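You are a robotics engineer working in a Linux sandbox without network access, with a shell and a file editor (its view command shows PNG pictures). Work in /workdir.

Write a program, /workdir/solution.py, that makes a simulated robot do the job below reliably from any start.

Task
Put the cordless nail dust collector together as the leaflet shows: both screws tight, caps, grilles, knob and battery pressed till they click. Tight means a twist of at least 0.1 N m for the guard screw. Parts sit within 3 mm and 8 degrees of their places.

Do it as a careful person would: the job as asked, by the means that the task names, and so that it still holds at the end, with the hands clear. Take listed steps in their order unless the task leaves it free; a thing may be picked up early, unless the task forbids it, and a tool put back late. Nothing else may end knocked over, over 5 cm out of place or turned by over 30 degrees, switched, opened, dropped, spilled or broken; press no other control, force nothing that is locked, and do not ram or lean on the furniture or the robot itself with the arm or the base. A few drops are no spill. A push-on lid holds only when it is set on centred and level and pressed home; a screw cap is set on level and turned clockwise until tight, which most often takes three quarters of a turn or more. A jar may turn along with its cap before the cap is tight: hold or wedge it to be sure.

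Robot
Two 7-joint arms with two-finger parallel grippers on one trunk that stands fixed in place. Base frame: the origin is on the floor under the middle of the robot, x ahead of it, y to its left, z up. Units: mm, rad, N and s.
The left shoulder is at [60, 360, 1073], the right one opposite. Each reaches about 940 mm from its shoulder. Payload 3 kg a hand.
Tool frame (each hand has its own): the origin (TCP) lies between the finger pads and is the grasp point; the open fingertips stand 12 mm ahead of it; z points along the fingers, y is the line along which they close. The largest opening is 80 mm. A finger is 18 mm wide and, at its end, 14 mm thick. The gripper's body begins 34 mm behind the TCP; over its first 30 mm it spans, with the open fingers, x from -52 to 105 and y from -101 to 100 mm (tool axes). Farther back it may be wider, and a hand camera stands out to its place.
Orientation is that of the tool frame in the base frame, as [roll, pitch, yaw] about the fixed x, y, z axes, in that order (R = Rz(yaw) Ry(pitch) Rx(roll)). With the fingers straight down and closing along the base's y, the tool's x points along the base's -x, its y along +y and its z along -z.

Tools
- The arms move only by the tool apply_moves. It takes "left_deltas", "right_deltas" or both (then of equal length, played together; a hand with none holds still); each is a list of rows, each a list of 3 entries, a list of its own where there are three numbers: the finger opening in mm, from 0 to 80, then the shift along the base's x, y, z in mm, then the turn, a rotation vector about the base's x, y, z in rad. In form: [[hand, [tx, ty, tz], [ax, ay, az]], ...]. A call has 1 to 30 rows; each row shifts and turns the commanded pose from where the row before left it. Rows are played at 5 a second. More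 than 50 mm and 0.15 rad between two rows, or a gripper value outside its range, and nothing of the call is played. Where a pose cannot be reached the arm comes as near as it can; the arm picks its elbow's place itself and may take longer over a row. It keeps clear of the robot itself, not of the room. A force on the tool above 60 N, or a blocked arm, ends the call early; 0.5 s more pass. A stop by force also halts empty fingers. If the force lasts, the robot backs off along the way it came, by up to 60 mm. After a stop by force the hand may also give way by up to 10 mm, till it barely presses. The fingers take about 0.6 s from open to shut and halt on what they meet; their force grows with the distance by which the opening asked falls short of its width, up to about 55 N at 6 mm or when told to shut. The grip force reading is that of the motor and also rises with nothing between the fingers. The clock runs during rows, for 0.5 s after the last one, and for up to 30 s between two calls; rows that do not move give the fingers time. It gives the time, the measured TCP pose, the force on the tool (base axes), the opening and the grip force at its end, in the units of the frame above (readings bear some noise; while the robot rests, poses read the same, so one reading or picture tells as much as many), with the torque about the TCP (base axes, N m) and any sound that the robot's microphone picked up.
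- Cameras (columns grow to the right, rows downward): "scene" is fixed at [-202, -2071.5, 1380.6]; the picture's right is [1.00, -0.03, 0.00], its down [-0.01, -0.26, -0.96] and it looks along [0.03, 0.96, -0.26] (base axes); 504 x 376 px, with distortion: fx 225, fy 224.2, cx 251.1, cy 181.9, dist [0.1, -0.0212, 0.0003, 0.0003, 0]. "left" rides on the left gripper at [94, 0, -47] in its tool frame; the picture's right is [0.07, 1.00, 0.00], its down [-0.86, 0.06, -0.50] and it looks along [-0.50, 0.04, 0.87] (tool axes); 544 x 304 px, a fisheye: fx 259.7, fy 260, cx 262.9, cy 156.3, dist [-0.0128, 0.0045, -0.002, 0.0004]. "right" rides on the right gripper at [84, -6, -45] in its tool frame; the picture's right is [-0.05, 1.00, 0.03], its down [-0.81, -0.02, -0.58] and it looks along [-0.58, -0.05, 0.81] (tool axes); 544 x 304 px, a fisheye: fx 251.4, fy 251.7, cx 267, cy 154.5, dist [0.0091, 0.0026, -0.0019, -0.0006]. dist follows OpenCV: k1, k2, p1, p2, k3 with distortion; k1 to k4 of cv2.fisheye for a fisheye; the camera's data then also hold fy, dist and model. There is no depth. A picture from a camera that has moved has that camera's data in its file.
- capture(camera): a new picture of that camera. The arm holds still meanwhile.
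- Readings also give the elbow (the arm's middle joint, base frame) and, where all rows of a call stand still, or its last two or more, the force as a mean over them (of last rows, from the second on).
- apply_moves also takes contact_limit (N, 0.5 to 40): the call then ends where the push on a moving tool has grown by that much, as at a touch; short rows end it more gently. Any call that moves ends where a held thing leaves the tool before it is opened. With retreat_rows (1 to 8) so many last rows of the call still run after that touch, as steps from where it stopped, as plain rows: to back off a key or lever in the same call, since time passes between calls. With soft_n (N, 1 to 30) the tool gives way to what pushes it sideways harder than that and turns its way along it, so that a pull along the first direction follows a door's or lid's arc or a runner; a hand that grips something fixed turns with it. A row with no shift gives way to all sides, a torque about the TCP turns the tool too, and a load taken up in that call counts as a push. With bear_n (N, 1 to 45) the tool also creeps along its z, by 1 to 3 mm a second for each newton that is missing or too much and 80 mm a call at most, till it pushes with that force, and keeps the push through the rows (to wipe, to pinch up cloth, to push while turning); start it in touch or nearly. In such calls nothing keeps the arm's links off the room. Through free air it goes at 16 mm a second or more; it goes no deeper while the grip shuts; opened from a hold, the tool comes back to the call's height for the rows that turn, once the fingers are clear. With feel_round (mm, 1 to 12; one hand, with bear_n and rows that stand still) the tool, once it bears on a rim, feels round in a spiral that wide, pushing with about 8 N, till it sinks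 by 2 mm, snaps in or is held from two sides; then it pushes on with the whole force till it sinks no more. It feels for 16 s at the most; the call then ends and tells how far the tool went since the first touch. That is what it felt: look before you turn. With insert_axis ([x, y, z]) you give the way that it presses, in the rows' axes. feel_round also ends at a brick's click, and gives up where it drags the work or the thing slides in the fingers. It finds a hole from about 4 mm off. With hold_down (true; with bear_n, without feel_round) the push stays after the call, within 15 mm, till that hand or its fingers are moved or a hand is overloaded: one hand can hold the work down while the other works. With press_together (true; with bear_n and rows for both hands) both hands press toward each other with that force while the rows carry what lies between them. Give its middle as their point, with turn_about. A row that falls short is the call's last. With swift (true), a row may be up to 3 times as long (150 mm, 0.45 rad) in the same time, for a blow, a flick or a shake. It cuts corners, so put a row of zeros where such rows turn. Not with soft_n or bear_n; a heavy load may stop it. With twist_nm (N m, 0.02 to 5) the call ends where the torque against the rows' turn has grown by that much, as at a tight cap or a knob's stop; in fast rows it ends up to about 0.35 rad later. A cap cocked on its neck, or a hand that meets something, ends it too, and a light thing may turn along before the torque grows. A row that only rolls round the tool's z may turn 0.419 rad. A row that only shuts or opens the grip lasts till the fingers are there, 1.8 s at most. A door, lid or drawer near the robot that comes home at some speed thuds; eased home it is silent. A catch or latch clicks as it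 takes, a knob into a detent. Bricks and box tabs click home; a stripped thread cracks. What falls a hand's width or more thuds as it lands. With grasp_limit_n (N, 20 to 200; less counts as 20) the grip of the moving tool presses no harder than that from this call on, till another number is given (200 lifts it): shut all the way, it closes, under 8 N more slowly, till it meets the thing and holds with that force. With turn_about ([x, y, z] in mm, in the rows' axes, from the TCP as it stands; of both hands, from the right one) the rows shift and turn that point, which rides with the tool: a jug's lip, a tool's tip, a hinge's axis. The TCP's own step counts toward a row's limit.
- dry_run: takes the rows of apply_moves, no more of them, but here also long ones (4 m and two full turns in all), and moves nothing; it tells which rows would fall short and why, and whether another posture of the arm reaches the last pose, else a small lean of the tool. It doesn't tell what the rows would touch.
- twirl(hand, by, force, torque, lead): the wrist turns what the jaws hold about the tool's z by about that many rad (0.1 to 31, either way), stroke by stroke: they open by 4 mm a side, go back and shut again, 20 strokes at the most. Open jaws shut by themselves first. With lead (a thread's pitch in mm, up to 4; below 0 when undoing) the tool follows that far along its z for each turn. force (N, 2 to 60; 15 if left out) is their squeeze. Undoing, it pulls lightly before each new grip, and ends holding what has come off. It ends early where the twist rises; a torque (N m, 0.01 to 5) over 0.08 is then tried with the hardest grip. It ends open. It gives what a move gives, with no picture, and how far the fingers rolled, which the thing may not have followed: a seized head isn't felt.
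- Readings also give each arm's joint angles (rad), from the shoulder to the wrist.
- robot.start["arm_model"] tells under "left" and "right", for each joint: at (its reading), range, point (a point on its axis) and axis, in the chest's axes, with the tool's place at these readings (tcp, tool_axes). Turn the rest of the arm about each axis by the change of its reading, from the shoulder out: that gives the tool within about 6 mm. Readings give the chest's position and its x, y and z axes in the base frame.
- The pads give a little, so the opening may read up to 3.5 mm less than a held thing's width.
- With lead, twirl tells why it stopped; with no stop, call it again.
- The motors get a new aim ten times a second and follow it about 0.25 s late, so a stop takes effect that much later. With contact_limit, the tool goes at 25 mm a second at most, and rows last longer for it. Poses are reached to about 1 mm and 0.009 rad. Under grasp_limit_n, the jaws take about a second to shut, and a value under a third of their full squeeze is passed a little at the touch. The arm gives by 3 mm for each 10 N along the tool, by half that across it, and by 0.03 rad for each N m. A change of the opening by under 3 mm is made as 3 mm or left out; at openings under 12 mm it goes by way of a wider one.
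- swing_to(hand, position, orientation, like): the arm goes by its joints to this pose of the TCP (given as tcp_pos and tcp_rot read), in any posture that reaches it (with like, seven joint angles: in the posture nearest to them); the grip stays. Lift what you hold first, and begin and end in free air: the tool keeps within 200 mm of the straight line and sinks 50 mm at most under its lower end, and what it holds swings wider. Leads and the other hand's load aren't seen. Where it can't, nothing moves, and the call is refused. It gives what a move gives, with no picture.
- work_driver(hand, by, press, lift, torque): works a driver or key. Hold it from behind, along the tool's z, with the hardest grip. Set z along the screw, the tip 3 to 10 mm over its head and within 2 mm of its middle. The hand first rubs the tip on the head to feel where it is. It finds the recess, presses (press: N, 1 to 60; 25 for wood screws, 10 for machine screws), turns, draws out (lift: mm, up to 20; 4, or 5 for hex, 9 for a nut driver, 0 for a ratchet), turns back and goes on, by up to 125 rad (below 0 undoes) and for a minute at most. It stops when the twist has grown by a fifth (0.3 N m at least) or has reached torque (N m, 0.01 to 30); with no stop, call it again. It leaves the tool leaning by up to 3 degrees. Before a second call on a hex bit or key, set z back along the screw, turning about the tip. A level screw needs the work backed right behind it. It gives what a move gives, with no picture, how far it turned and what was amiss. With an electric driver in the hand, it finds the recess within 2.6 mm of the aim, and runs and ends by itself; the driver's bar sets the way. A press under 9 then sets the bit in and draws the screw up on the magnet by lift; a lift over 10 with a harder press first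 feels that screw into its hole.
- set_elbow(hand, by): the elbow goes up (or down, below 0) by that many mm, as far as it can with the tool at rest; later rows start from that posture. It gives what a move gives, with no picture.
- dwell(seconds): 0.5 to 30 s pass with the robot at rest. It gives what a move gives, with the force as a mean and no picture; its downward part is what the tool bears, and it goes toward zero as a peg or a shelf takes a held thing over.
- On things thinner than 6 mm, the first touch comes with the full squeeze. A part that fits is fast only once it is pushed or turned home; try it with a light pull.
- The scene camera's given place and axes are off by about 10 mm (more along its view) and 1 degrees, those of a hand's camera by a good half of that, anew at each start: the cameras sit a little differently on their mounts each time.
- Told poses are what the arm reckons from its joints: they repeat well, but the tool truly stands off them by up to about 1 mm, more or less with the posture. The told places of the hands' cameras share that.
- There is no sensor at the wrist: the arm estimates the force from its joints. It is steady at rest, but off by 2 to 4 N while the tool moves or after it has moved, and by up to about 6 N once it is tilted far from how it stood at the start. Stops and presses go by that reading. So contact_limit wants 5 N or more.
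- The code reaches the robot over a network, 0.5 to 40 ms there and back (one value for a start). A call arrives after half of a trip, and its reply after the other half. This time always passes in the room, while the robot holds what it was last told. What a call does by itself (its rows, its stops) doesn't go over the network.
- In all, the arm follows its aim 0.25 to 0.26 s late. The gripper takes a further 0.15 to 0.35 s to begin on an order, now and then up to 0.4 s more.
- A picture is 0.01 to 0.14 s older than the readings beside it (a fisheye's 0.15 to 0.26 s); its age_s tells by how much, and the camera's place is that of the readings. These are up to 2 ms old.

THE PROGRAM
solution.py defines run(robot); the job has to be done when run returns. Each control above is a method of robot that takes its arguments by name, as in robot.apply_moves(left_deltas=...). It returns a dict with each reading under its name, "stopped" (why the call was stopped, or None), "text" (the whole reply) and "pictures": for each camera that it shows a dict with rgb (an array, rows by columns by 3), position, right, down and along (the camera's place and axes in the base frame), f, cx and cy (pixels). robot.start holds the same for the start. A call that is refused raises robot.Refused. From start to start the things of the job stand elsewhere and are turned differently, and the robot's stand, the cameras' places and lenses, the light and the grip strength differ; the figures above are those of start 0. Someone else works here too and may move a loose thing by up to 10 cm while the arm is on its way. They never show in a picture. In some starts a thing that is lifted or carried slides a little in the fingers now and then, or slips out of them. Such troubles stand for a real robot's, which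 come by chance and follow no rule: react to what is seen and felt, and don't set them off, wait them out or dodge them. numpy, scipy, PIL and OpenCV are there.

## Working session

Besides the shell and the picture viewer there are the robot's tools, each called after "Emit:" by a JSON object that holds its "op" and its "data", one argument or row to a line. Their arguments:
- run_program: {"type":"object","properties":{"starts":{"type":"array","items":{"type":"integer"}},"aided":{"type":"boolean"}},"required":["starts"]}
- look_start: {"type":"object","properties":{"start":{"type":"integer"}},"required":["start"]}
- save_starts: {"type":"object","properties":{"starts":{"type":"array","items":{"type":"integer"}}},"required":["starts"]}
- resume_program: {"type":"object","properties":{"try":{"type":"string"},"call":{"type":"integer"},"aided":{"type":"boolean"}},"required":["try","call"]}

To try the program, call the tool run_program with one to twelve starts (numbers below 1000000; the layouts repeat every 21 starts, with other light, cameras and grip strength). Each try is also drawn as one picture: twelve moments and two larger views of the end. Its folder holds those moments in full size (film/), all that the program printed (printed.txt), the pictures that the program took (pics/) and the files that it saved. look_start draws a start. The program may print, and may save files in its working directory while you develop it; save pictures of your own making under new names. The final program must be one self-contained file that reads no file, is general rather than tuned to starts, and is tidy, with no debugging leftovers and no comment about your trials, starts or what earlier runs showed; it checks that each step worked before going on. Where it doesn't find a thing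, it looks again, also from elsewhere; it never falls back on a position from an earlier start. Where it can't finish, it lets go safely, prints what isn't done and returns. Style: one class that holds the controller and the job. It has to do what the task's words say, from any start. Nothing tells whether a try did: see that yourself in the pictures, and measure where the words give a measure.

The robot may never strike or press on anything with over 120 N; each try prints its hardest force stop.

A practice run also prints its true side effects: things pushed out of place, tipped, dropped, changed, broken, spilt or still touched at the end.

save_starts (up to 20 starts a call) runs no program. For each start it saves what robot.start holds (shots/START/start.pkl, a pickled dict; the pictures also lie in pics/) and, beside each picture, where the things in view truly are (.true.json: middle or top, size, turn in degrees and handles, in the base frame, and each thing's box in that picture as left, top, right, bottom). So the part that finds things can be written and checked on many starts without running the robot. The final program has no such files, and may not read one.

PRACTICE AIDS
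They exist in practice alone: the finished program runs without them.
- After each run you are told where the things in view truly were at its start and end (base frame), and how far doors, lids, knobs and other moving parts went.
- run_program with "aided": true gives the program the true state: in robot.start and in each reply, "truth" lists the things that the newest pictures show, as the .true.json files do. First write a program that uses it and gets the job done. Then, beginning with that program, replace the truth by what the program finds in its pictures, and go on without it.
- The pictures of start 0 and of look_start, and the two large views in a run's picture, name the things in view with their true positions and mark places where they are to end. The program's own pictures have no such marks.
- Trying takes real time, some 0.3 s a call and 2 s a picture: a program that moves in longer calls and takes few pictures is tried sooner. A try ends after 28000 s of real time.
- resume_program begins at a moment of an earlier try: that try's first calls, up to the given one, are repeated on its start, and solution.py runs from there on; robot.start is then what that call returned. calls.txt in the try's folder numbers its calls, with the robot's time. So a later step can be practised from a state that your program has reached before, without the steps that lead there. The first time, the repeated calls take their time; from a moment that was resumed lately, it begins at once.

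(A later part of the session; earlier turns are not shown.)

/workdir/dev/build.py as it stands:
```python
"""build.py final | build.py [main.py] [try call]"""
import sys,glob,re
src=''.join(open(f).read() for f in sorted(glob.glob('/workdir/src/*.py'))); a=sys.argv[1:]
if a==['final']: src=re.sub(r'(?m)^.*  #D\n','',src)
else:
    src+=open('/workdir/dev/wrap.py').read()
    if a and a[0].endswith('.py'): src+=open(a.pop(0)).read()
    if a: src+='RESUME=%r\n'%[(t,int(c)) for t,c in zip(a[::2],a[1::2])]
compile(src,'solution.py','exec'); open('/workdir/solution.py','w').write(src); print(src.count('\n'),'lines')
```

Emit:
{"op": "run_program", "data": {
  "starts": [27,69,111,132,153,174],
  "aided": true
}}

```text
start 27: the program ran to its end; ended at 295 s after 122 calls; force stops 0; side effects: none; picture: runs/057_start27/film.png
truly, at the start (base frame, mm): fan guard middle [797.0, 142.0, 752.0], turned 85.0 degrees; fan wheel middle [717.0, 307.0, 749.0], turned 20.0 degrees; filter cartridge middle [808.0, -310.0, 750.0], turned -176.0 degrees; fan wheel middle [561.0, 3.0, 749.0], turned -66.0 degrees; filter cartridge middle [787.0, -422.0, 750.0], turned -79.0 degrees; wrist rest middle [563.0, 181.0, 757.0], turned 94.0 degrees; filter grille middle [817.0, -501.0, 746.0], turned -96.0 degrees; hub cap middle [577.0, -184.0, 745.0], turned -154.0 degrees; guard screw middle [744.0, -513.0, 744.0], turned -2.0 degrees; filter grille middle [698.0, -564.0, 746.0], turned 49.0 degrees; speed knob middle [720.0, -316.0, 748.0], turned 159.0 degrees; battery pack middle [786.0, -565.0, 750.0], turned 164.0 degrees; dust collector housing middle [714.0, -130.0, 767.0], turned -91.0 degrees
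truly, at the end (base frame, mm): fan guard middle [792.0, 145.0, 752.0], turned 85.0 degrees; fan wheel middle [709.0, 309.0, 749.0], turned 20.0 degrees; filter cartridge middle [809.0, -307.0, 750.0], turned -176.0 degrees; fan wheel middle [557.0, 2.0, 749.0], turned -65.0 degrees; filter cartridge middle [790.0, -419.0, 750.0], turned -78.0 degrees; wrist rest middle [679.0, -446.0, 757.0], turned 60.0 degrees; filter grille middle [821.0, -498.0, 746.0], turned -95.0 degrees; hub cap middle [576.0, -185.0, 745.0], turned -153.0 degrees; guard screw middle [749.0, -512.0, 744.0], turned -42.0 degrees; filter grille middle [703.0, -563.0, 746.0], turned 50.0 degrees; speed knob middle [722.0, -314.0, 748.0], turned 160.0 degrees; battery pack middle [791.0, -562.0, 750.0], turned 165.0 degrees; dust collector housing middle [712.0, -128.0, 767.0], turned -90.0 degrees; dust collector board middle [708.0, -128.0, 742.0], turned -90.0 degrees; cross screwdriver middle [590.0, -417.0, 756.0], turned -90.0 degrees; dust collector leaflet middle [1006.0, -45.0, 861.0], turned -93.0 degrees
before [([872.0, -46.0, 744.0], -28.0)]
after -110 [([878.0, -45.0, 732.0], -79.0)]
sim 294 real 578 cpu 98 calls 122 rss 504

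start 69: the program ran to its end; ended at 296 s after 124 calls; force stops 0; side effects: none; picture: runs/057_start69/film.png
truly, at the start (base frame, mm): fan guard middle [797.0, 142.0, 752.0], turned 85.0 degrees; fan wheel middle [717.0, 307.0, 749.0], turned 20.0 degrees; filter cartridge middle [808.0, -310.0, 750.0], turned -176.0 degrees; fan wheel middle [561.0, 3.0, 749.0], turned -66.0 degrees; filter cartridge middle [787.0, -422.0, 750.0], turned -79.0 degrees; wrist rest middle [563.0, 181.0, 757.0], turned 94.0 degrees; filter grille middle [817.0, -501.0, 746.0], turned -96.0 degrees; hub cap middle [577.0, -185.0, 745.0], turned -154.0 degrees; guard screw middle [744.0, -513.0, 744.0], turned -2.0 degrees; filter grille middle [698.0, -565.0, 746.0], turned 49.0 degrees; speed knob middle [720.0, -316.0, 748.0], turned 159.0 degrees; battery pack middle [786.0, -565.0, 750.0], turned 164.0 degrees; cross screwdriver middle [587.0, -417.0, 756.0], turned -91.0 degrees; dust collector housing middle [714.0, -130.0, 767.0], turned -91.0 degrees; dust collector board middle [709.0, -130.0, 742.0], turned -91.0 degrees
truly, at the end (base frame, mm): fan guard middle [794.0, 145.0, 752.0], turned 85.0 degrees; fan wheel middle [711.0, 309.0, 749.0], turned 20.0 degrees; filter cartridge middle [811.0, -307.0, 750.0], turned -176.0 degrees; fan wheel middle [559.0, 2.0, 749.0], turned -66.0 degrees; filter cartridge middle [792.0, -420.0, 750.0], turned -78.0 degrees; wrist rest middle [677.0, -447.0, 757.0], turned 59.0 degrees; guard screw middle [883.0, -44.0, 732.0], turned -67.0 degrees; filter grille middle [823.0, -498.0, 746.0], turned -96.0 degrees; hub cap middle [578.0, -185.0, 745.0], turned -153.0 degrees; guard screw middle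 [751.0, -512.0, 744.0], turned -42.0 degrees; filter grille middle [704.0, -563.0, 746.0], turned 50.0 degrees; speed knob middle [723.0, -314.0, 748.0], turned 160.0 degrees; battery pack middle [792.0, -563.0, 750.0], turned 165.0 degrees; dust collector housing middle [714.0, -129.0, 767.0], turned -91.0 degrees; dust collector board middle [709.0, -129.0, 742.0], turned -91.0 degrees; cross screwdriver middle [591.0, -418.0, 756.0], turned -91.0 degrees
before [([872.0, -46.0, 744.0], -28.0)]
after -110 [([813.0, -43.0, 732.0], -71.0)]
sim 296 real 620 cpu 102 calls 124 rss 539

start 111: the program ran to its end; ended at 292 s after 117 calls; force stops 0; side effects: none; picture: runs/057_start111/film.png
truly, at the start (base frame, mm): fan guard middle [797.0, 142.0, 752.0], turned 85.0 degrees; fan wheel middle [717.0, 307.0, 749.0], turned 20.0 degrees; filter cartridge middle [808.0, -310.0, 750.0], turned -176.0 degrees; fan wheel middle [561.0, 3.0, 749.0], turned -66.0 degrees; filter cartridge middle [787.0, -422.0, 750.0], turned -79.0 degrees; wrist rest middle [563.0, 181.0, 757.0], turned 94.0 degrees; hub cap middle [830.0, -102.0, 745.0], turned -5.0 degrees; guard screw middle [869.0, -45.0, 744.0], turned 26.0 degrees; filter grille middle [817.0, -501.0, 746.0], turned -96.0 degrees; hub cap middle [577.0, -185.0, 745.0], turned -154.0 degrees; guard screw middle [743.0, -513.0, 744.0], turned -2.0 degrees; filter grille middle [698.0, -565.0, 746.0], turned 49.0 degrees; speed knob middle [720.0, -316.0, 748.0], turned 159.0 degrees; battery pack middle [786.0, -565.0, 750.0], turned 164.0 degrees; cross screwdriver middle [587.0, -417.0, 756.0], turned -91.0 degrees; dust collector housing middle [714.0, -130.0, 767.0], turned -91.0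 degrees
truly, at the end (base frame, mm): fan guard middle [792.0, 145.0, 752.0], turned 85.0 degrees; fan wheel middle [709.0, 309.0, 749.0], turned 20.0 degrees; filter cartridge middle [809.0, -307.0, 750.0], turned -176.0 degrees; fan wheel middle [557.0, 2.0, 749.0], turned -65.0 degrees; filter cartridge middle [790.0, -420.0, 750.0], turned -78.0 degrees; wrist rest middle [685.0, -452.0, 756.0], turned 59.0 degrees; filter grille middle [821.0, -498.0, 746.0], turned -95.0 degrees; hub cap middle [576.0, -185.0, 745.0], turned -153.0 degrees; guard screw middle [746.0, -512.0, 744.0], turned -42.0 degrees; filter grille middle [702.0, -564.0, 746.0], turned 50.0 degrees; speed knob middle [721.0, -314.0, 748.0], turned 160.0 degrees; battery pack middle [790.0, -563.0, 750.0], turned 165.0 degrees; dust collector housing middle [713.0, -129.0, 767.0], turned -91.0 degrees; dust collector board middle [708.0, -129.0, 742.0], turned -91.0 degrees; cross screwdriver middle [590.0, -418.0, 756.0], turned -91.0 degrees; dust collector leaflet middle [1006.0, -45.0, 861.0], turned -93.0 degrees
before [([870.0, -46.0, 744.0], -15.0)]
after -90 [([782.0, -41.0, 744.0], -14.0)]
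sim 292 real 552 cpu 100 calls 117 rss 541

start 132: the program ran to its end; ended at 294 s after 123 calls; force stops 0; side effects: none; picture: runs/057_start132/film.png
truly, at the start (base frame, mm): fan guard middle [797.0, 142.0, 752.0], turned 85.0 degrees; fan wheel middle [717.0, 307.0, 749.0], turned 20.0 degrees; filter cartridge middle [808.0, -310.0, 750.0], turned -176.0 degrees; fan wheel middle [561.0, 3.0, 749.0], turned -66.0 degrees; filter cartridge middle [787.0, -422.0, 750.0], turned -79.0 degrees; wrist rest middle [563.0, 181.0, 757.0], turned 94.0 degrees; filter grille middle [817.0, -501.0, 746.0], turned -96.0 degrees; hub cap middle [577.0, -184.0, 745.0], turned -154.0 degrees; filter grille middle [698.0, -564.0, 746.0], turned 49.0 degrees; speed knob middle [720.0, -316.0, 748.0], turned 159.0 degrees; battery pack middle [786.0, -565.0, 750.0], turned 164.0 degrees; cross screwdriver middle [587.0, -417.0, 756.0], turned -91.0 degrees; dust collector housing middle [714.0, -130.0, 767.0], turned -91.0 degrees; dust collector board middle [709.0, -130.0, 742.0], turned -91.0 degrees
truly, at the end (base frame, mm): fan guard middle [791.0, 146.0, 752.0], turned 85.0 degrees; fan wheel middle [708.0, 310.0, 749.0], turned 20.0 degrees; filter cartridge middle [809.0, -306.0, 750.0], turned -176.0 degrees; fan wheel middle [557.0, 3.0, 749.0], turned -65.0 degrees; filter cartridge middle [790.0, -419.0, 750.0], turned -78.0 degrees; wrist rest middle [685.0, -450.0, 756.0], turned 59.0 degrees; guard screw middle [868.0, -40.0, 744.0], turned -14.0 degrees; filter grille middle [821.0, -497.0, 746.0], turned -95.0 degrees; hub cap middle [576.0, -184.0, 745.0], turned -153.0 degrees; guard screw middle [747.0, -511.0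, 744.0], turned -42.0 degrees; filter grille middle [702.0, -562.0, 746.0], turned 50.0 degrees; speed knob middle [721.0, -313.0, 748.0], turned 160.0 degrees; battery pack middle [790.0, -562.0, 750.0], turned 165.0 degrees; dust collector housing middle [712.0, -128.0, 767.0], turned -90.0 degrees; dust collector board middle [707.0, -128.0, 742.0], turned -90.0 degrees; cross screwdriver middle [589.0, -417.0, 756.0], turned -90.0 degrees
before [([871.0, -45.0, 744.0], -15.0)]
after -110 [([763.0, -39.0, 744.0], -14.0)]
sim 294 real 609 cpu 101 calls 123 rss 548

start 153: the program ran to its end; ended at 298 s after 124 calls; force stops 0; side effects: none; picture: runs/057_start153/film.png
truly, at the start (base frame, mm): fan guard middle [797.0, 142.0, 752.0], turned 85.0 degrees; fan wheel middle [717.0, 307.0, 749.0], turned 20.0 degrees; filter cartridge middle [808.0, -310.0, 750.0], turned -176.0 degrees; fan wheel middle [561.0, 3.0, 749.0], turned -66.0 degrees; filter cartridge middle [787.0, -422.0, 750.0], turned -79.0 degrees; wrist rest middle [563.0, 181.0, 757.0], turned 94.0 degrees; filter grille middle [817.0, -501.0, 746.0], turned -96.0 degrees; hub cap middle [577.0, -184.0, 745.0], turned -154.0 degrees; guard screw middle [744.0, -513.0, 744.0], turned -2.0 degrees; filter grille middle [698.0, -564.0, 746.0], turned 49.0 degrees; speed knob middle [720.0, -316.0, 748.0], turned 159.0 degrees; battery pack middle [786.0, -565.0, 750.0], turned 164.0 degrees; cross screwdriver middle [587.0, -417.0, 756.0], turned -91.0 degrees; dust collector housing middle [714.0, -130.0, 767.0], turned -91.0 degrees; dust collector board middle [709.0, -130.0, 742.0], turned -91.0 degrees
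truly, at the end (base frame, mm): fan guard middle [793.0, 146.0, 752.0], turned 85.0 degrees; fan wheel middle [711.0, 310.0, 749.0], turned 20.0 degrees; filter cartridge middle [810.0, -306.0, 750.0], turned -176.0 degrees; fan wheel middle [558.0, 4.0, 749.0], turned -65.0 degrees; filter cartridge middle [791.0, -418.0, 750.0], turned -78.0 degrees; wrist rest middle [686.0, -450.0, 756.0], turned 60.0 degrees; guard screw middle [870.0, -37.0, 744.0], turned 60.0 degrees; filter grille middle [821.0, -496.0, 746.0], turned -96.0 degrees; hub cap middle [577.0, -183.0, 745.0], turned -153.0 degrees; guard screw middle [749.0, -511.0, 744.0], turned -42.0 degrees; filter grille middle [703.0, -562.0, 746.0], turned 50.0 degrees; speed knob middle [722.0, -313.0, 748.0], turned 160.0 degrees; battery pack middle [791.0, -561.0, 750.0], turned 165.0 degrees; dust collector housing middle [714.0, -127.0, 767.0], turned -91.0 degrees; dust collector board middle [709.0, -127.0, 742.0], turned -91.0 degrees; cross screwdriver middle [591.0, -416.0, 756.0], turned -90.0 degrees
before [([870.0, -43.0, 744.0], 66.0)]
after -110 [([764.0, -36.0, 744.0], 60.0)]
sim 298 real 591 cpu 98 calls 124 rss 535

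start 174: the program ran to its end; ended at 295 s after 118 calls; force stops 0; side effects: none; picture: runs/057_start174/film.png
truly, at the start (base frame, mm): fan guard middle [797.0, 142.0, 752.0], turned 85.0 degrees; fan wheel middle [717.0, 307.0, 749.0], turned 20.0 degrees; filter cartridge middle [808.0, -310.0, 750.0], turned -176.0 degrees; fan wheel middle [561.0, 3.0, 749.0], turned -66.0 degrees; filter cartridge middle [787.0, -422.0, 750.0], turned -79.0 degrees; wrist rest middle [563.0, 181.0, 757.0], turned 94.0 degrees; filter grille middle [817.0, -501.0, 746.0], turned -96.0 degrees; hub cap middle [577.0, -184.0, 745.0], turned -154.0 degrees; guard screw middle [744.0, -513.0, 744.0], turned -2.0 degrees; filter grille middle [698.0, -564.0, 746.0], turned 49.0 degrees; speed knob middle [720.0, -316.0, 748.0], turned 159.0 degrees; battery pack middle [786.0, -565.0, 750.0], turned 164.0 degrees; cross screwdriver middle [587.0, -417.0, 756.0], turned -91.0 degrees; dust collector housing middle [714.0, -130.0, 767.0], turned -91.0 degrees; dust collector board middle [709.0, -130.0, 742.0], turned -91.0 degrees
truly, at the end (base frame, mm): fan guard middle [794.0, 145.0, 752.0], turned 85.0 degrees; fan wheel middle [712.0, 309.0, 749.0], turned 20.0 degrees; filter cartridge middle [810.0, -307.0, 750.0], turned -176.0 degrees; fan wheel middle [559.0, 3.0, 749.0], turned -66.0 degrees; filter cartridge middle [790.0, -420.0, 750.0], turned -78.0 degrees; wrist rest middle [678.0, -446.0, 757.0], turned 59.0 degrees; guard screw middle [870.0, -42.0, 744.0], turned -14.0 degrees; filter grille middle [821.0, -498.0, 746.0], turned -96.0 degrees; hub cap middle [578.0, -185.0, 745.0], turned -153.0 degrees; guard screw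 middle [748.0, -512.0, 744.0], turned -42.0 degrees; filter grille middle [702.0, -563.0, 746.0], turned 50.0 degrees; speed knob middle [722.0, -314.0, 748.0], turned 160.0 degrees; battery pack middle [790.0, -563.0, 750.0], turned 164.0 degrees; dust collector housing middle [714.0, -129.0, 767.0], turned -91.0 degrees; dust collector board middle [709.0, -129.0, 742.0], turned -91.0 degrees; cross screwdriver middle [591.0, -417.0, 756.0], turned -91.0 degrees
before [([870.0, -45.0, 744.0], -15.0)]
after -90 [([783.0, -41.0, 744.0], -14.0)]
sim 295 real 582 cpu 102 calls 118 rss 540
```

```bash
cd /workdir
python3 dev/build.py final && wc -l solution.py && sed -n 1,500p solution.py
```

```text
2038 lines
2038 solution.py
"""Puts the cordless nail dust collector together.

Lengths are in mm, forces in N, and angles in degrees unless a name says otherwise.
A pose is a 4 x 4 matrix in the robot's base frame.
"""
import itertools
import re
from contextlib import suppress
from types import SimpleNamespace as Record

import cv2
import numpy as np
from scipy.optimize import least_squares
from scipy.spatial.distance import cdist
from scipy.spatial.transform import Rotation

X, Y, Z = np.eye(3)
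BOTH = (1, -1)


# ---------------------------------------------------------------- poses

def shift(*xyz):
    pose = np.eye(4)
    pose[:3, 3] = xyz
    return pose


def twist(vector):
    """A pose from a shift and a rotation vector."""
    pose = shift(*vector[:3])
    pose[:3, :3] = cv2.Rodrigues(np.radians(np.asarray(vector[3:6], float)))[0]
    return pose


def turn(axis, angle):
    return twist(np.r_[0, 0, 0, axis * angle])


def rotation_of(pose):
    return Rotation.from_matrix(pose[:3, :3]).as_rotvec(degrees=True)


def untwist(pose):
    return np.r_[pose[:3, 3], rotation_of(pose)]


def inverse(pose):
    return np.linalg.inv(pose)


def carry(pose, points):
    return np.asarray(points) @ pose[:3, :3].T + pose[:3, 3]


def length(vectors):
    return np.linalg.norm(vectors, axis=-1)


def unit(vectors):
    return vectors / (length(vectors)[..., None] + 1e-9)


def dot(a, b):
    return (a * b).sum(-1)


def angle_between(a, b):
    return np.degrees(np.arccos(np.clip(dot(unit(a), unit(b)), -1, 1)))


def lattice(*axes):
    return np.array(list(itertools.product(*axes)), float)


def spread(half, step):
    """Values from -half to half, zero among them."""
    return np.arange(-int(half / step), int(half / step) + 1) * step


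# ---------------------------------------------------------------- shapes
# A shape is a list of convex pieces. Each piece holds samples of its edges:
# place, direction, the normals of the two faces that meet there, and the edge's rounding.

SLABS = unit(np.array([(np.cos(a), np.sin(a), 0) for a in np.arange(6) * np.pi / 6]
                      + [(0, 0, 1), (1, 0, 1), (-1, 0, 1), (0, 1, 1), (0, -1, 1)]))


def piece(edges, solid=True):
    edges = np.array(edges, float)
    place, first, second, rounding = edges[:, :3], edges[:, 6:9], edges[:, 9:12], edges[:, 12:]
    hull = np.vstack([place + rounding * n for n in (first, second, unit(first + second))])
    reach = hull @ SLABS.T
    return Record(edges=edges, solid=solid, hull=np.unique(hull.round(2), axis=0),
                  low=reach.min(0) + .5, high=reach.max(0) - .5)


def along(low, high):
    count = int(np.clip(np.sqrt(high - low) * 1.7, 3, 28))
    return low + (high - low) * (np.arange(count) + .5) / count


def box(x, y, half_x, half_y, bottom, top, rounding=0.):
    """A block; without height it is the outline of an opening in a top face."""
    ends = np.array([[x - half_x, y - half_y, bottom], [x + half_x, y + half_y, top]]) + [[rounding], [-rounding]]
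    axes, edges = np.eye(3), []
    for run, a, b in ((0, 1, 2), (1, 0, 2), (2, 0, 1)):
        for i, j in itertools.product((0, 1), (0, 1)):
            if top > bottom or (run < 2 and j):
                second = axes[b] * (2 * j - 1)
                first = axes[a] * (2 * i - 1) if top > bottom else second
                corner = axes[a] * ends[i, a] + axes[b] * ends[j, b]
                edges += [np.r_[corner + axes[run] * s, axes[run], first, second, rounding] for s in along(*ends[:, run])]
    return piece(edges, top > bottom)


def rim(x, y, z, radius, facing, rounding=0., wall=True):
    count = 4 * int(2 + 1.2 * np.sqrt(radius))
    spokes = [turn(Z, 360 * i / count)[:3, 0] for i in range(count)]
    return [np.r_[(x, y, z - facing * rounding) + spoke * (radius - rounding), np.cross(Z, spoke),
                  spoke if wall else Z * facing, Z * facing, rounding] for spoke in spokes]


def cylinder(x, y, radius, bottom, top, rounding=0., widening=0.):
    flanks = [np.r_[x, y, z, Z * side, np.zeros(6), radius + widening * (z - bottom) / (top - bottom)]
              for side in BOTH for z in along(bottom + rounding, top - rounding)]
    return piece(rim(x, y, bottom, radius, -1, rounding) + rim(x, y, top, radius + widening, 1, rounding) + flanks)


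def rod(radius, bottom, top):
    """A thin cylinder, of which only the flanks show."""
    flanks = [np.r_[0, 0, z, Z * side, np.zeros(6), radius] for side in BOTH for z in np.arange(bottom + 1, top, 1.8)]
    return altered(cylinder(0, 0, radius, bottom, top), edges=np.array(flanks))


def hole(x, y, z, radius, facing=1):
    return piece(rim(x, y, z, radius, facing, wall=False), solid=False)


def altered(record, **changes):
    return Record(**{**vars(record), **changes})


def filling(*sizes):
    """A block that hides what is behind it and shows no edges of its own."""
    return altered(box(*sizes), edges=np.zeros((0, 13)))


def shape(*pieces, shiny=False):
    solids = [p for p in pieces if p.solid]
    hull = np.vstack([p.hull for p in solids])
    middle = (hull.min(0) + hull.max(0)) / 2
    pieces = solids + [p for p in pieces if not p.solid]
    return Record(shiny=shiny, edges=np.vstack([p.edges for p in pieces]), pieces=pieces, solids=solids, hull=hull,
                  owner=np.repeat(np.arange(len(pieces)), [len(p.edges) for p in pieces]),
                  middle=middle, radius=length(hull - middle).max(), sparse=hull[::len(hull) // 200 + 1],
                  balance=np.average([p.hull.mean(0) for p in solids], 0, [np.ptp(p.hull, axis=0).prod() for p in solids]),
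                  low=np.array([p.low for p in solids]), high=np.array([p.high for p in solids]))


def joined(members):
    """One shape from several, each shifted to its place."""
    return shape(*[altered(p, edges=p.edges + np.r_[place, np.zeros(10)], hull=p.hull + place,
                           low=p.low + SLABS @ place, high=p.high + SLABS @ place)
                   for form, place in members for p in form.pieces])


def hidden(form, pose, eye, points):
    """For each point and each solid piece of the shape: whether the piece hides the point from the eye."""
    back = inverse(pose)
    start = carry(back, eye) @ SLABS.T
    run = (carry(back, points) @ SLABS.T - start)[:, None] + 1e-9
    near, far = (form.low - start) / run, (form.high - start) / run
    enter, leave = np.minimum(near, far).max(-1), np.maximum(near, far).min(-1)
    return (enter < leave) & (enter < 1) & (leave > 0)


def inside(form, pose, points):
    reach = (carry(inverse(pose), points) @ SLABS.T)[:, None]
    return ((reach > form.low) & (reach < form.high)).all(-1).any(-1)


def fingers(opening):
    return shape(*[box(0, s * (opening / 2 + 7.3), 9.3, 8, -12, 12.7) for s in BOTH],
                 *[box(0, s * (opening / 2 + 14), 12, 15, -60, -6) for s in BOTH])


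def pad(side):
    """The edges of an open finger's pad that its own camera sees."""
    return piece([np.r_[8.5, side * y, z, Y, X, X, 0] for y in np.arange(41.5, 49) for z in (-7.2, 9.8)]
                 + [np.r_[8.5, side * 49.5, z, Z, X, X, 0] for z in np.arange(-5.5, 9.5, 1.5)]
                 + [np.r_[-8.5, side * 40, z, Z, X, X, 0] for z in (-6, -4.5, -3, 5.5, 7, 8.5)])


SHAPES = {
    'pads': shape(*map(pad, BOTH)),
    'housing': shape(altered(box(0, 0, 88, 125, -42, 0), solid=False), filling(0, 0, 88, 125, -42, -30),
                     filling(-60, 0, 28, 125, -42, 0), filling(65, 0, 23, 125, -42, 0),
                     *[filling(0, 101.5 * s, 88, 23.5, -42, 0) for s in BOTH],
                     box(5, 0, 37, 78, 0, 0), box(69, -40, 10.55, 30.55, 0, 0),
                     *[cylinder(5, 41 * s, 3, -30, -6) for s in BOTH],
                     *[hole(5, 94 * s, 0, 3.25) for s in BOTH], *[hole(-66, 55 * s, 0, 4.5) for s in BOTH],
                     *[cylinder(5 + 30 * s, -94 * s, 3, 0, 7) for s in BOTH], cylinder(69, 70, 3, 0, 11)),
    'board': shape(box(-5, 0, 165, 440, -54, -42), box(-45, -205, 12, 40, -42, -26), box(-110, 310, 14, 75, -42, -31),
                   *[hole(-45, -205 + 22 * s, -26, 3.5) for s in BOTH],
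                   *[hole(-110, 310 + 55 * s, -31, 4.7) for s in BOTH]),
    'blocks': shape(box(-45, -205, 12, 40, -42, -26), box(-110, 310, 14, 75, -42, -31)),
    'leaflet': shape(box(160, 0, 160, 210, -6, 0)),
    'fan': shape(cylinder(0, 0, 33, 0, 8), cylinder(0, 0, 9, 8, 18), hole(0, 0, 18, 3.3)),
    'cap': shape(cylinder(0, 0, 8.35, 0, 10, .7), hole(0, 0, 0, 3.2, -1)),
    'guard': shape(box(0, 0, 43, 106, 0, 4), box(0, 0, 18, 4, 4, 24, 1),
                   *[box(0, 41 * s, 38.5, 28.5, 4, 10) for s in BOTH],
                   *[hole(x * s, -94 * s, 4, 3.4) for s in BOTH for x in (0, 30)]),
    'screw': shape(cylinder(0, 0, 1.7, 0, 2.5), cylinder(0, 0, 2.7, 2.5, 11), cylinder(0, 0, 5.2, 11, 15, .3),
                   hole(0, 0, 15, 3), shiny=True),
    'filter': shape(box(0, 0, 35, 25, 0, 20)),
    'grille': shape(box(0, 0, 38, 28, 0, 11), *[box(x, 0, 2.75, 21.5, 11, 11) for x in spread(28, 9.2)]),
    'battery': shape(box(0, 0, 10, 30, 0, 46)),
    'knob': shape(cylinder(0, 0, 13, 0, 16, 1.3), hole(0, 0, 0, 3.2, -1)),
    'rest': shape(box(0, 0, 17, 85, 9, 33, 7.8), *[cylinder(0, 55 * s, 4, 0, 9) for s in BOTH]),
    'driver': shape(rod(1.2, 0, 2), rod(2.4, 2, 13.5), rod(2.7, 13.5, 98),
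                    cylinder(0, 0, 13.4, 98, 126, 6), cylinder(0, 0, 12.8, 120, 146, 0, 2.9),
                    cylinder(0, 0, 15.6, 142, 186, 2.1, 1.2), cylinder(0, 0, 17, 170, 204, 16)),
}


# ---------------------------------------------------------------- pictures

def blur(image, sigma):
    return cv2.GaussianBlur(np.asarray(image, np.float32), (0, 0), sigma)


def disc(radius):
    return cv2.getStructuringElement(cv2.MORPH_ELLIPSE, (2 * radius + 1,) * 2)


def layers(image):
    """The picture, how its edges run at each pixel, and how much each pixel glints."""
    smooth = blur(16 * np.sqrt(image + 8), .6)
    across, down = (cv2.Scharr(smooth, -1, *order) / 32 for order in ((1, 0), (0, 1)))
    xx, yy, xy = dot(across, across), dot(down, down), dot(across, down)
    light = blur(np.log(image.mean(-1) + 8), .5)
    peaks = cv2.morphologyEx(light, cv2.MORPH_TOPHAT, disc(3)) + .3 * cv2.morphologyEx(light, cv2.MORPH_BLACKHAT, disc(3))
    return dict(image=image, grain=np.dstack([xx - yy, 2 * xy]) / (xx + yy + 16)[..., None], glint=peaks / (peaks + .1))


def told_pose(picture):
    pose = shift(*picture['position'])
    pose[:3, :3] = Rotation.from_matrix(np.array([picture[k] for k in ('right', 'down', 'along')]).T).as_matrix()
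    return pose


def make_view(picture, hand, opening):
    """A picture with its lens, its camera's pose, and the fingers that stand before the camera."""
    told = shift(*hand.offset) @ told_pose(picture)
    tool = told @ inverse(hand.mount)
    return Record(**layers(np.asarray(picture['rgb'], np.float32)), told=told, camera=told @ hand.correction,
                  tool=tool, screens=[(fingers(opening), tool)],
                  focus=np.array([picture['f'], picture['fy']]), centre=np.array([picture['cx'], picture['cy']]),
                  distortion=np.r_[picture['dist'][::-1], 1])


def project(view, points, camera=None):
    local = carry(inverse(view.camera if camera is None else camera), points)
    off_axis = np.hypot(local[..., 0], local[..., 1]) + 1e-9
    angle = np.arctan2(off_axis, local[..., 2])
    radius = angle * np.polyval(view.distortion, np.minimum(angle, 1.2) ** 2)
    return view.centre + view.focus * local[..., :2] * (radius / off_axis)[..., None]


def sample(image, pixels, smoothness=cv2.INTER_LINEAR):
    pixels = np.asarray(pixels, np.float32)
    grid = pixels.reshape(len(pixels), -1, 2)
    values = cv2.remap(image, grid, None, smoothness, borderMode=cv2.BORDER_REPLICATE)
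    return values.reshape(pixels.shape[:-1] + image.shape[2:])


def in_picture(view, pixels):
    size = np.array(view.image.shape[1::-1])
    return (pixels > 3).all(-1) & (pixels < size - 4).all(-1) & (length(pixels - view.centre) < .47 * size[0])


def in_sight(view, points, screens=()):
    seen = in_picture(view, project(view, points))
    for form, pose in (*view.screens, *screens):
        seen[seen] = ~hidden(form, pose, view.camera[:3, 3], points[seen]).any(-1)
    return seen


def cover(view, things, border=0):
    """The pixels that the things fill, with a border in pixels."""
    mask = np.zeros(view.image.shape[:2], np.uint8)
    for form, pose in things:
        for solid in form.solids:
            corners = np.clip(project(view, carry(pose, solid.hull)), -2000, 2000)
            cv2.fillConvexPoly(mask, cv2.convexHull(corners.round().astype(np.int32)), 1)
    return cv2.dilate(mask, disc(border))


def outline(view, form, pose, screens=()):
    """The shape's visible edge samples: places in its own frame, and their normals in the picture."""
    edges = form.edges
    place, run, first, second, rounding = edges[:, :3], edges[:, 3:6], edges[:, 6:9], edges[:, 9:12], edges[:, 12]
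    to_eye = carry(inverse(pose), view.camera[:3, 3]) - place
    square = to_eye - run * dot(to_eye, run)[:, None]
    facing = np.sort([dot(unit(to_eye), first), dot(unit(to_eye), second)], axis=0)
    flank, crease = length(first) == 0, facing[0] > 0
    side = unit(np.cross(run, to_eye))
    side[dot(side, first + second) < 0] *= -1
    grazing = unit(side + unit(square) * (rounding / (length(square) + 1e-9))[:, None])
    place = place + rounding[:, None] * np.where(crease[:, None], unit(first + second), grazing)
    seen = np.where(flank, length(square) > rounding + .1 * length(to_eye), facing[1] > .08 * (rounding <= 2))
    seen &= ~(crease & (rounding > 2))
    others = form.owner[seen, None] != np.arange(len(form.solids))
    seen[seen] = ~(hidden(form, pose, view.camera[:3, 3], carry(pose, place[seen])) & others).any(-1)
    seen[seen] = in_sight(view, carry(pose, place[seen]), screens)
    place, run = place[seen], run[seen]
    heading = unit(project(view, carry(pose, place + .1 * run)) - project(view, carry(pose, place)))
    return place, heading[:, ::-1] * (-1, 1)


def nearest_edges(view, pixels, normals, reach):
    """For each sample, how far along its normal the picture has an edge, and how clear that edge is."""
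    steps = spread(reach + 1, .5)
    line = pixels[:, None] + normals[:, None] * steps[:, None]
    sideways = normals[:, None, ::-1] * (-.7, .7)
    profile = sum(sample(view.image, line + k * sideways, cv2.INTER_CUBIC) for k in (-1, 0, 1)) / 3
    slope = length(profile[:, 2:] - profile[:, :-2])
    before, here, after, steps = slope[:, :-2], slope[:, 1:-1], slope[:, 2:], steps[2:-2]
    merit = np.sqrt(here) * (here >= before) * (here >= after) * np.exp(-.7 * (steps / reach) ** 2)
    best = np.arange(len(pixels)), merit.argmax(1)
    offset = steps[best[1]] + .25 * (before - after)[best] / ((before - 2 * here + after)[best] - 1e-6)
    contrast = here[best] * 8 / np.sqrt(np.abs(profile.mean((1, 2))) + 8)
    found = merit[best] > 0
    return offset * found, np.clip((contrast - 2.5) / 8, 0, 1) * found


def match_edges(views, form, pose, reach, screens=()):
    matches = []
    for view in views:
        place, normals = outline(view, form, pose, screens)
        if len(place):
            pixels = project(view, carry(pose, place))
            offset, weight = nearest_edges(view, pixels, normals, reach)
            matches.append(Record(view=view, place=place, normals=normals, offset=offset, weight=weight,
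                                  pixels=pixels + normals * offset[:, None]))
    return matches


def misfit(match, pose, camera=None):
    return dot(project(match.view, carry(pose, match.place), camera) - match.pixels, match.normals) * match.weight


def agreement(view, pixels, normals):
    """From -1 to 1: how well the picture's edges at the pixels run as the normals ask."""
    doubled = np.stack([normals[:, 0] ** 2 - normals[:, 1] ** 2, 2 * normals[:, 0] * normals[:, 1]], -1)
    return dot(sample(view.grain, pixels), doubled)


def merits(view, form, pose, shifts, screens):
    """How well the picture suits the shape at each shift of the pose. Shiny metal also shows by its glints."""
    place, normals = outline(view, form, pose, screens)
    if not len(place):
        return np.zeros(len(shifts))
    points = carry(pose, place)
    pixels = project(view, points)
    slopes = np.stack([project(view, points + axis) - pixels for axis in np.eye(3)])
    merit = (agreement(view, pixels + np.tensordot(shifts, slopes, 1), normals) - .2).sum(1)
    if form.shiny:
        inside = np.argwhere(cover(view, [(form, pose)]))[::2, ::-1]
        merit += 225 * sample(view.glint, inside + (shifts @ slopes.mean(1))[:, None]).mean(1)
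    return merit


def sweep(views, form, poses, shifts, keep, screens=()):
    """Tries every pose at every shift and gives the few that suit the pictures best."""
    ranking = []
    for pose in poses:
        merit = sum(merits(view, form, pose, shifts, screens) for view in views)
        ranking.append((merit.max(), shift(*shifts[merit.argmax()]) @ pose))
    return [pose for _, pose in sorted(ranking, key=lambda entry: -entry[0])[:keep]]


def fit_edges(views, form, posed, change, freedom, reaches, screens):
    for reach in reaches:
        matches = match_edges(views, form, posed(change), reach, screens)

        def errors(values):
            return np.concatenate([np.zeros(0)] + [misfit(m, posed(values)) for m in matches])

        for _ in range(3):
            error = errors(change)
            slopes = np.stack([(errors(change + step) - error) / .01 for step in np.eye(6) * .01], 1)
            trust, prior = 1 / (.35 + (2.5 * error / reach) ** 2), 1 / freedom ** 2
            change = change - np.linalg.solve(slopes.T * trust @ slopes + np.diag(prior),
                                              slopes.T * trust @ error + prior * change)
    support = extent = 0
    for m in match_edges(views, form, posed(change), 2, screens):
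        room = 1 / np.exp(-cdist(m.pixels, m.pixels, 'sqeuclidean') / 3).sum(1)
        support += room @ (np.exp(-m.offset ** 2 / 1.5) * np.sqrt(m.weight) * (agreement(m.view, m.pixels, m.normals) > .25))
        extent += room.sum()
    return Record(pose=posed(change), extent=extent, share=support / (extent + 3), evidence=(support - .3 * extent) / np.sqrt(extent + 10))


def fit_glints(views, form, posed, change, freedom, screens):
    """Fits a screw. On its head it fills fewer pixels, which flatters its glints, so that counts for less."""
    moves = lattice(*[spread(f, .4) if f > .9 else [0] for f in freedom[:3]], [0], [0], [0])
    shifts = moves[:, :3] @ [(posed(step) - posed(0 * step))[:3, 3] for step in np.eye(6)[:3]]
    fits = []
    for turned in lattice([0], [0], [0], *[spread(1.5 * f, 4) for f in freedom[3:]]) + change:
        merit = sum(merits(view, form, posed(turned), shifts, screens) for view in views) - 2 * length((turned + moves) / freedom) ** 2
        fits.append((merit.max(), posed(turned + moves[merit.argmax()])))
    merit, pose = max(fits, key=lambda fit: fit[0])
    counts = [len(outline(view, form, pose, screens)[0]) for view in views]
    return Record(pose=pose, extent=sum(counts), share=merit / 100 / max(np.count_nonzero(counts), 1),
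                  evidence=merit * (1 + .14 * min(pose[2, 2], 0)))


def refine(views, form, pose, freedom, reaches=(4, 2.5, 1.5), screens=(), axes=np.eye(4), expected=None):
    """Fits the shape to the pictures.

    freedom says how far the pose is likely to stand off the expected one, along and about the axes.
    The result holds the pose, the extent of its visible edges, the share of them that the pictures
    bear out, and the evidence for it.
    """
    expected, freedom = pose if expected is None else expected, np.array(freedom, float)
    pivot = axes.copy()
    pivot[:3, 3] = carry(expected, form.middle)
    rest = inverse(pivot) @ expected
    change = untwist(inverse(pivot) @ pose @ inverse(rest))

    def posed(values):
        return pivot @ twist(values) @ rest

    if form.shiny:
        return fit_glints(views, form, posed, change, freedom, screens)
    return fit_edges(views, form, posed, change, freedom, reaches, screens)


def best_fit(views, form, poses, freedom, **options):
    return max((refine(views, form, pose, freedom, **options) for pose in poses), key=lambda fit: fit.evidence)


def follow(views, form, pose, spans, angles, freedom, screens=()):
    """Fits a shape that may have moved by the spans, and turned about the vertical by one of the angles."""
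    middle, near = carry(pose, form.middle), np.minimum(spans, 36)
    poses = [shift(*middle + place) @ turn(Z, angle) @ shift(*-middle) @ pose
             for angle in angles for place in lattice(*[spread(span, 70) for span in spans])]
    shifts = lattice(*[spread(span, max(near.max() / 24, .5)) for span in near])
    return best_fit(views, form, [pose] + sweep(views, form, poses, shifts, 2, screens), freedom, screens=screens)


def calibrate(views, housing, level=None):
    """The housing's pose, and the error of the camera's told pose, from pictures of one open hand.

    The housing, seen from several sides, gives the camera's turn; the finger pads give its place.
    level is the height of the housing's top, where it has been felt.
    """
    form, pads, values = SHAPES['housing'], SHAPES['pads'], np.zeros(10)
    bare = [altered(v, screens=[], camera=inverse(v.tool) @ v.told) for v in views]
    mount, guess, on_pads = bare[0].camera, housing, []

    def unpack(v):
        return guess @ twist(np.r_[v[6:9], 0, 0, v[9]]), twist(v[:6])

    def errors(v):
        pose, fix = unpack(v)
        return np.concatenate([misfit(m, pose, m.view.told @ fix) for m in on_housing]
                              + [misfit(m, np.eye(4), mount @ fix) for m in on_pads]
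                              + [v * .01, np.full(3000, pose[2, 3] - level if level else 0) * .3])

    on_housing = []
    for view in views:
        poses = sweep([view], form, [housing @ turn(Z, a) for a in spread(2, 1)],
                      lattice(spread(30, 1.5), spread(30, 1.5), spread(18, 6)), 2)
        alone = best_fit([view], form, poses, (20, 20, 20, 3, 3, 3), reaches=(6, 4, 2.5, 1.5))
        on_housing += match_edges([view], form, alone.pose, 1.5) if alone.share > .4 else []
    for step, reach in enumerate((3, 2, 1.5, 1.5, 1.5)):
        values = least_squares(errors, values, loss='cauchy' if step else 'soft_l1', f_scale=reach / 3).x
        housing, correction = unpack(values)
        for view, own in zip(views, bare):
            view.camera, own.camera = view.told @ correction, mount @ correction
        on_housing = match_edges(views, form, housing, reach)
        if step == 1:
            poses = sweep(bare, pads, [np.eye(4)], lattice(*[spread(5, .7)] * 3), 1)
            seen = best_fit(bare, pads, poses, (9, 9, 9, .01, .01, .01))
            on_pads = match_edges(bare, pads, seen.pose, 1.5) if seen.share > .35 else []
    return housing, correction


# ---------------------------------------------------------------- the parts
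# Heights are measured from the housing's top. A part's own frame stands at its foot, turned as when assembled.

BOARD, TABLE = -42., -54.
UPRIGHT, ON_SIDE, UPSIDE_DOWN = (turn(Y, a) for a in (0, 90, 180))


def kind_of_part(name, seats, entry, breadth, tint=None, attitudes=(UPRIGHT,), turned=False, clicks=False):
    """entry: how far above its seat the part begins to fit. tint: its hue and saturation. turned: it is round."""
    form = SHAPES[name]
```

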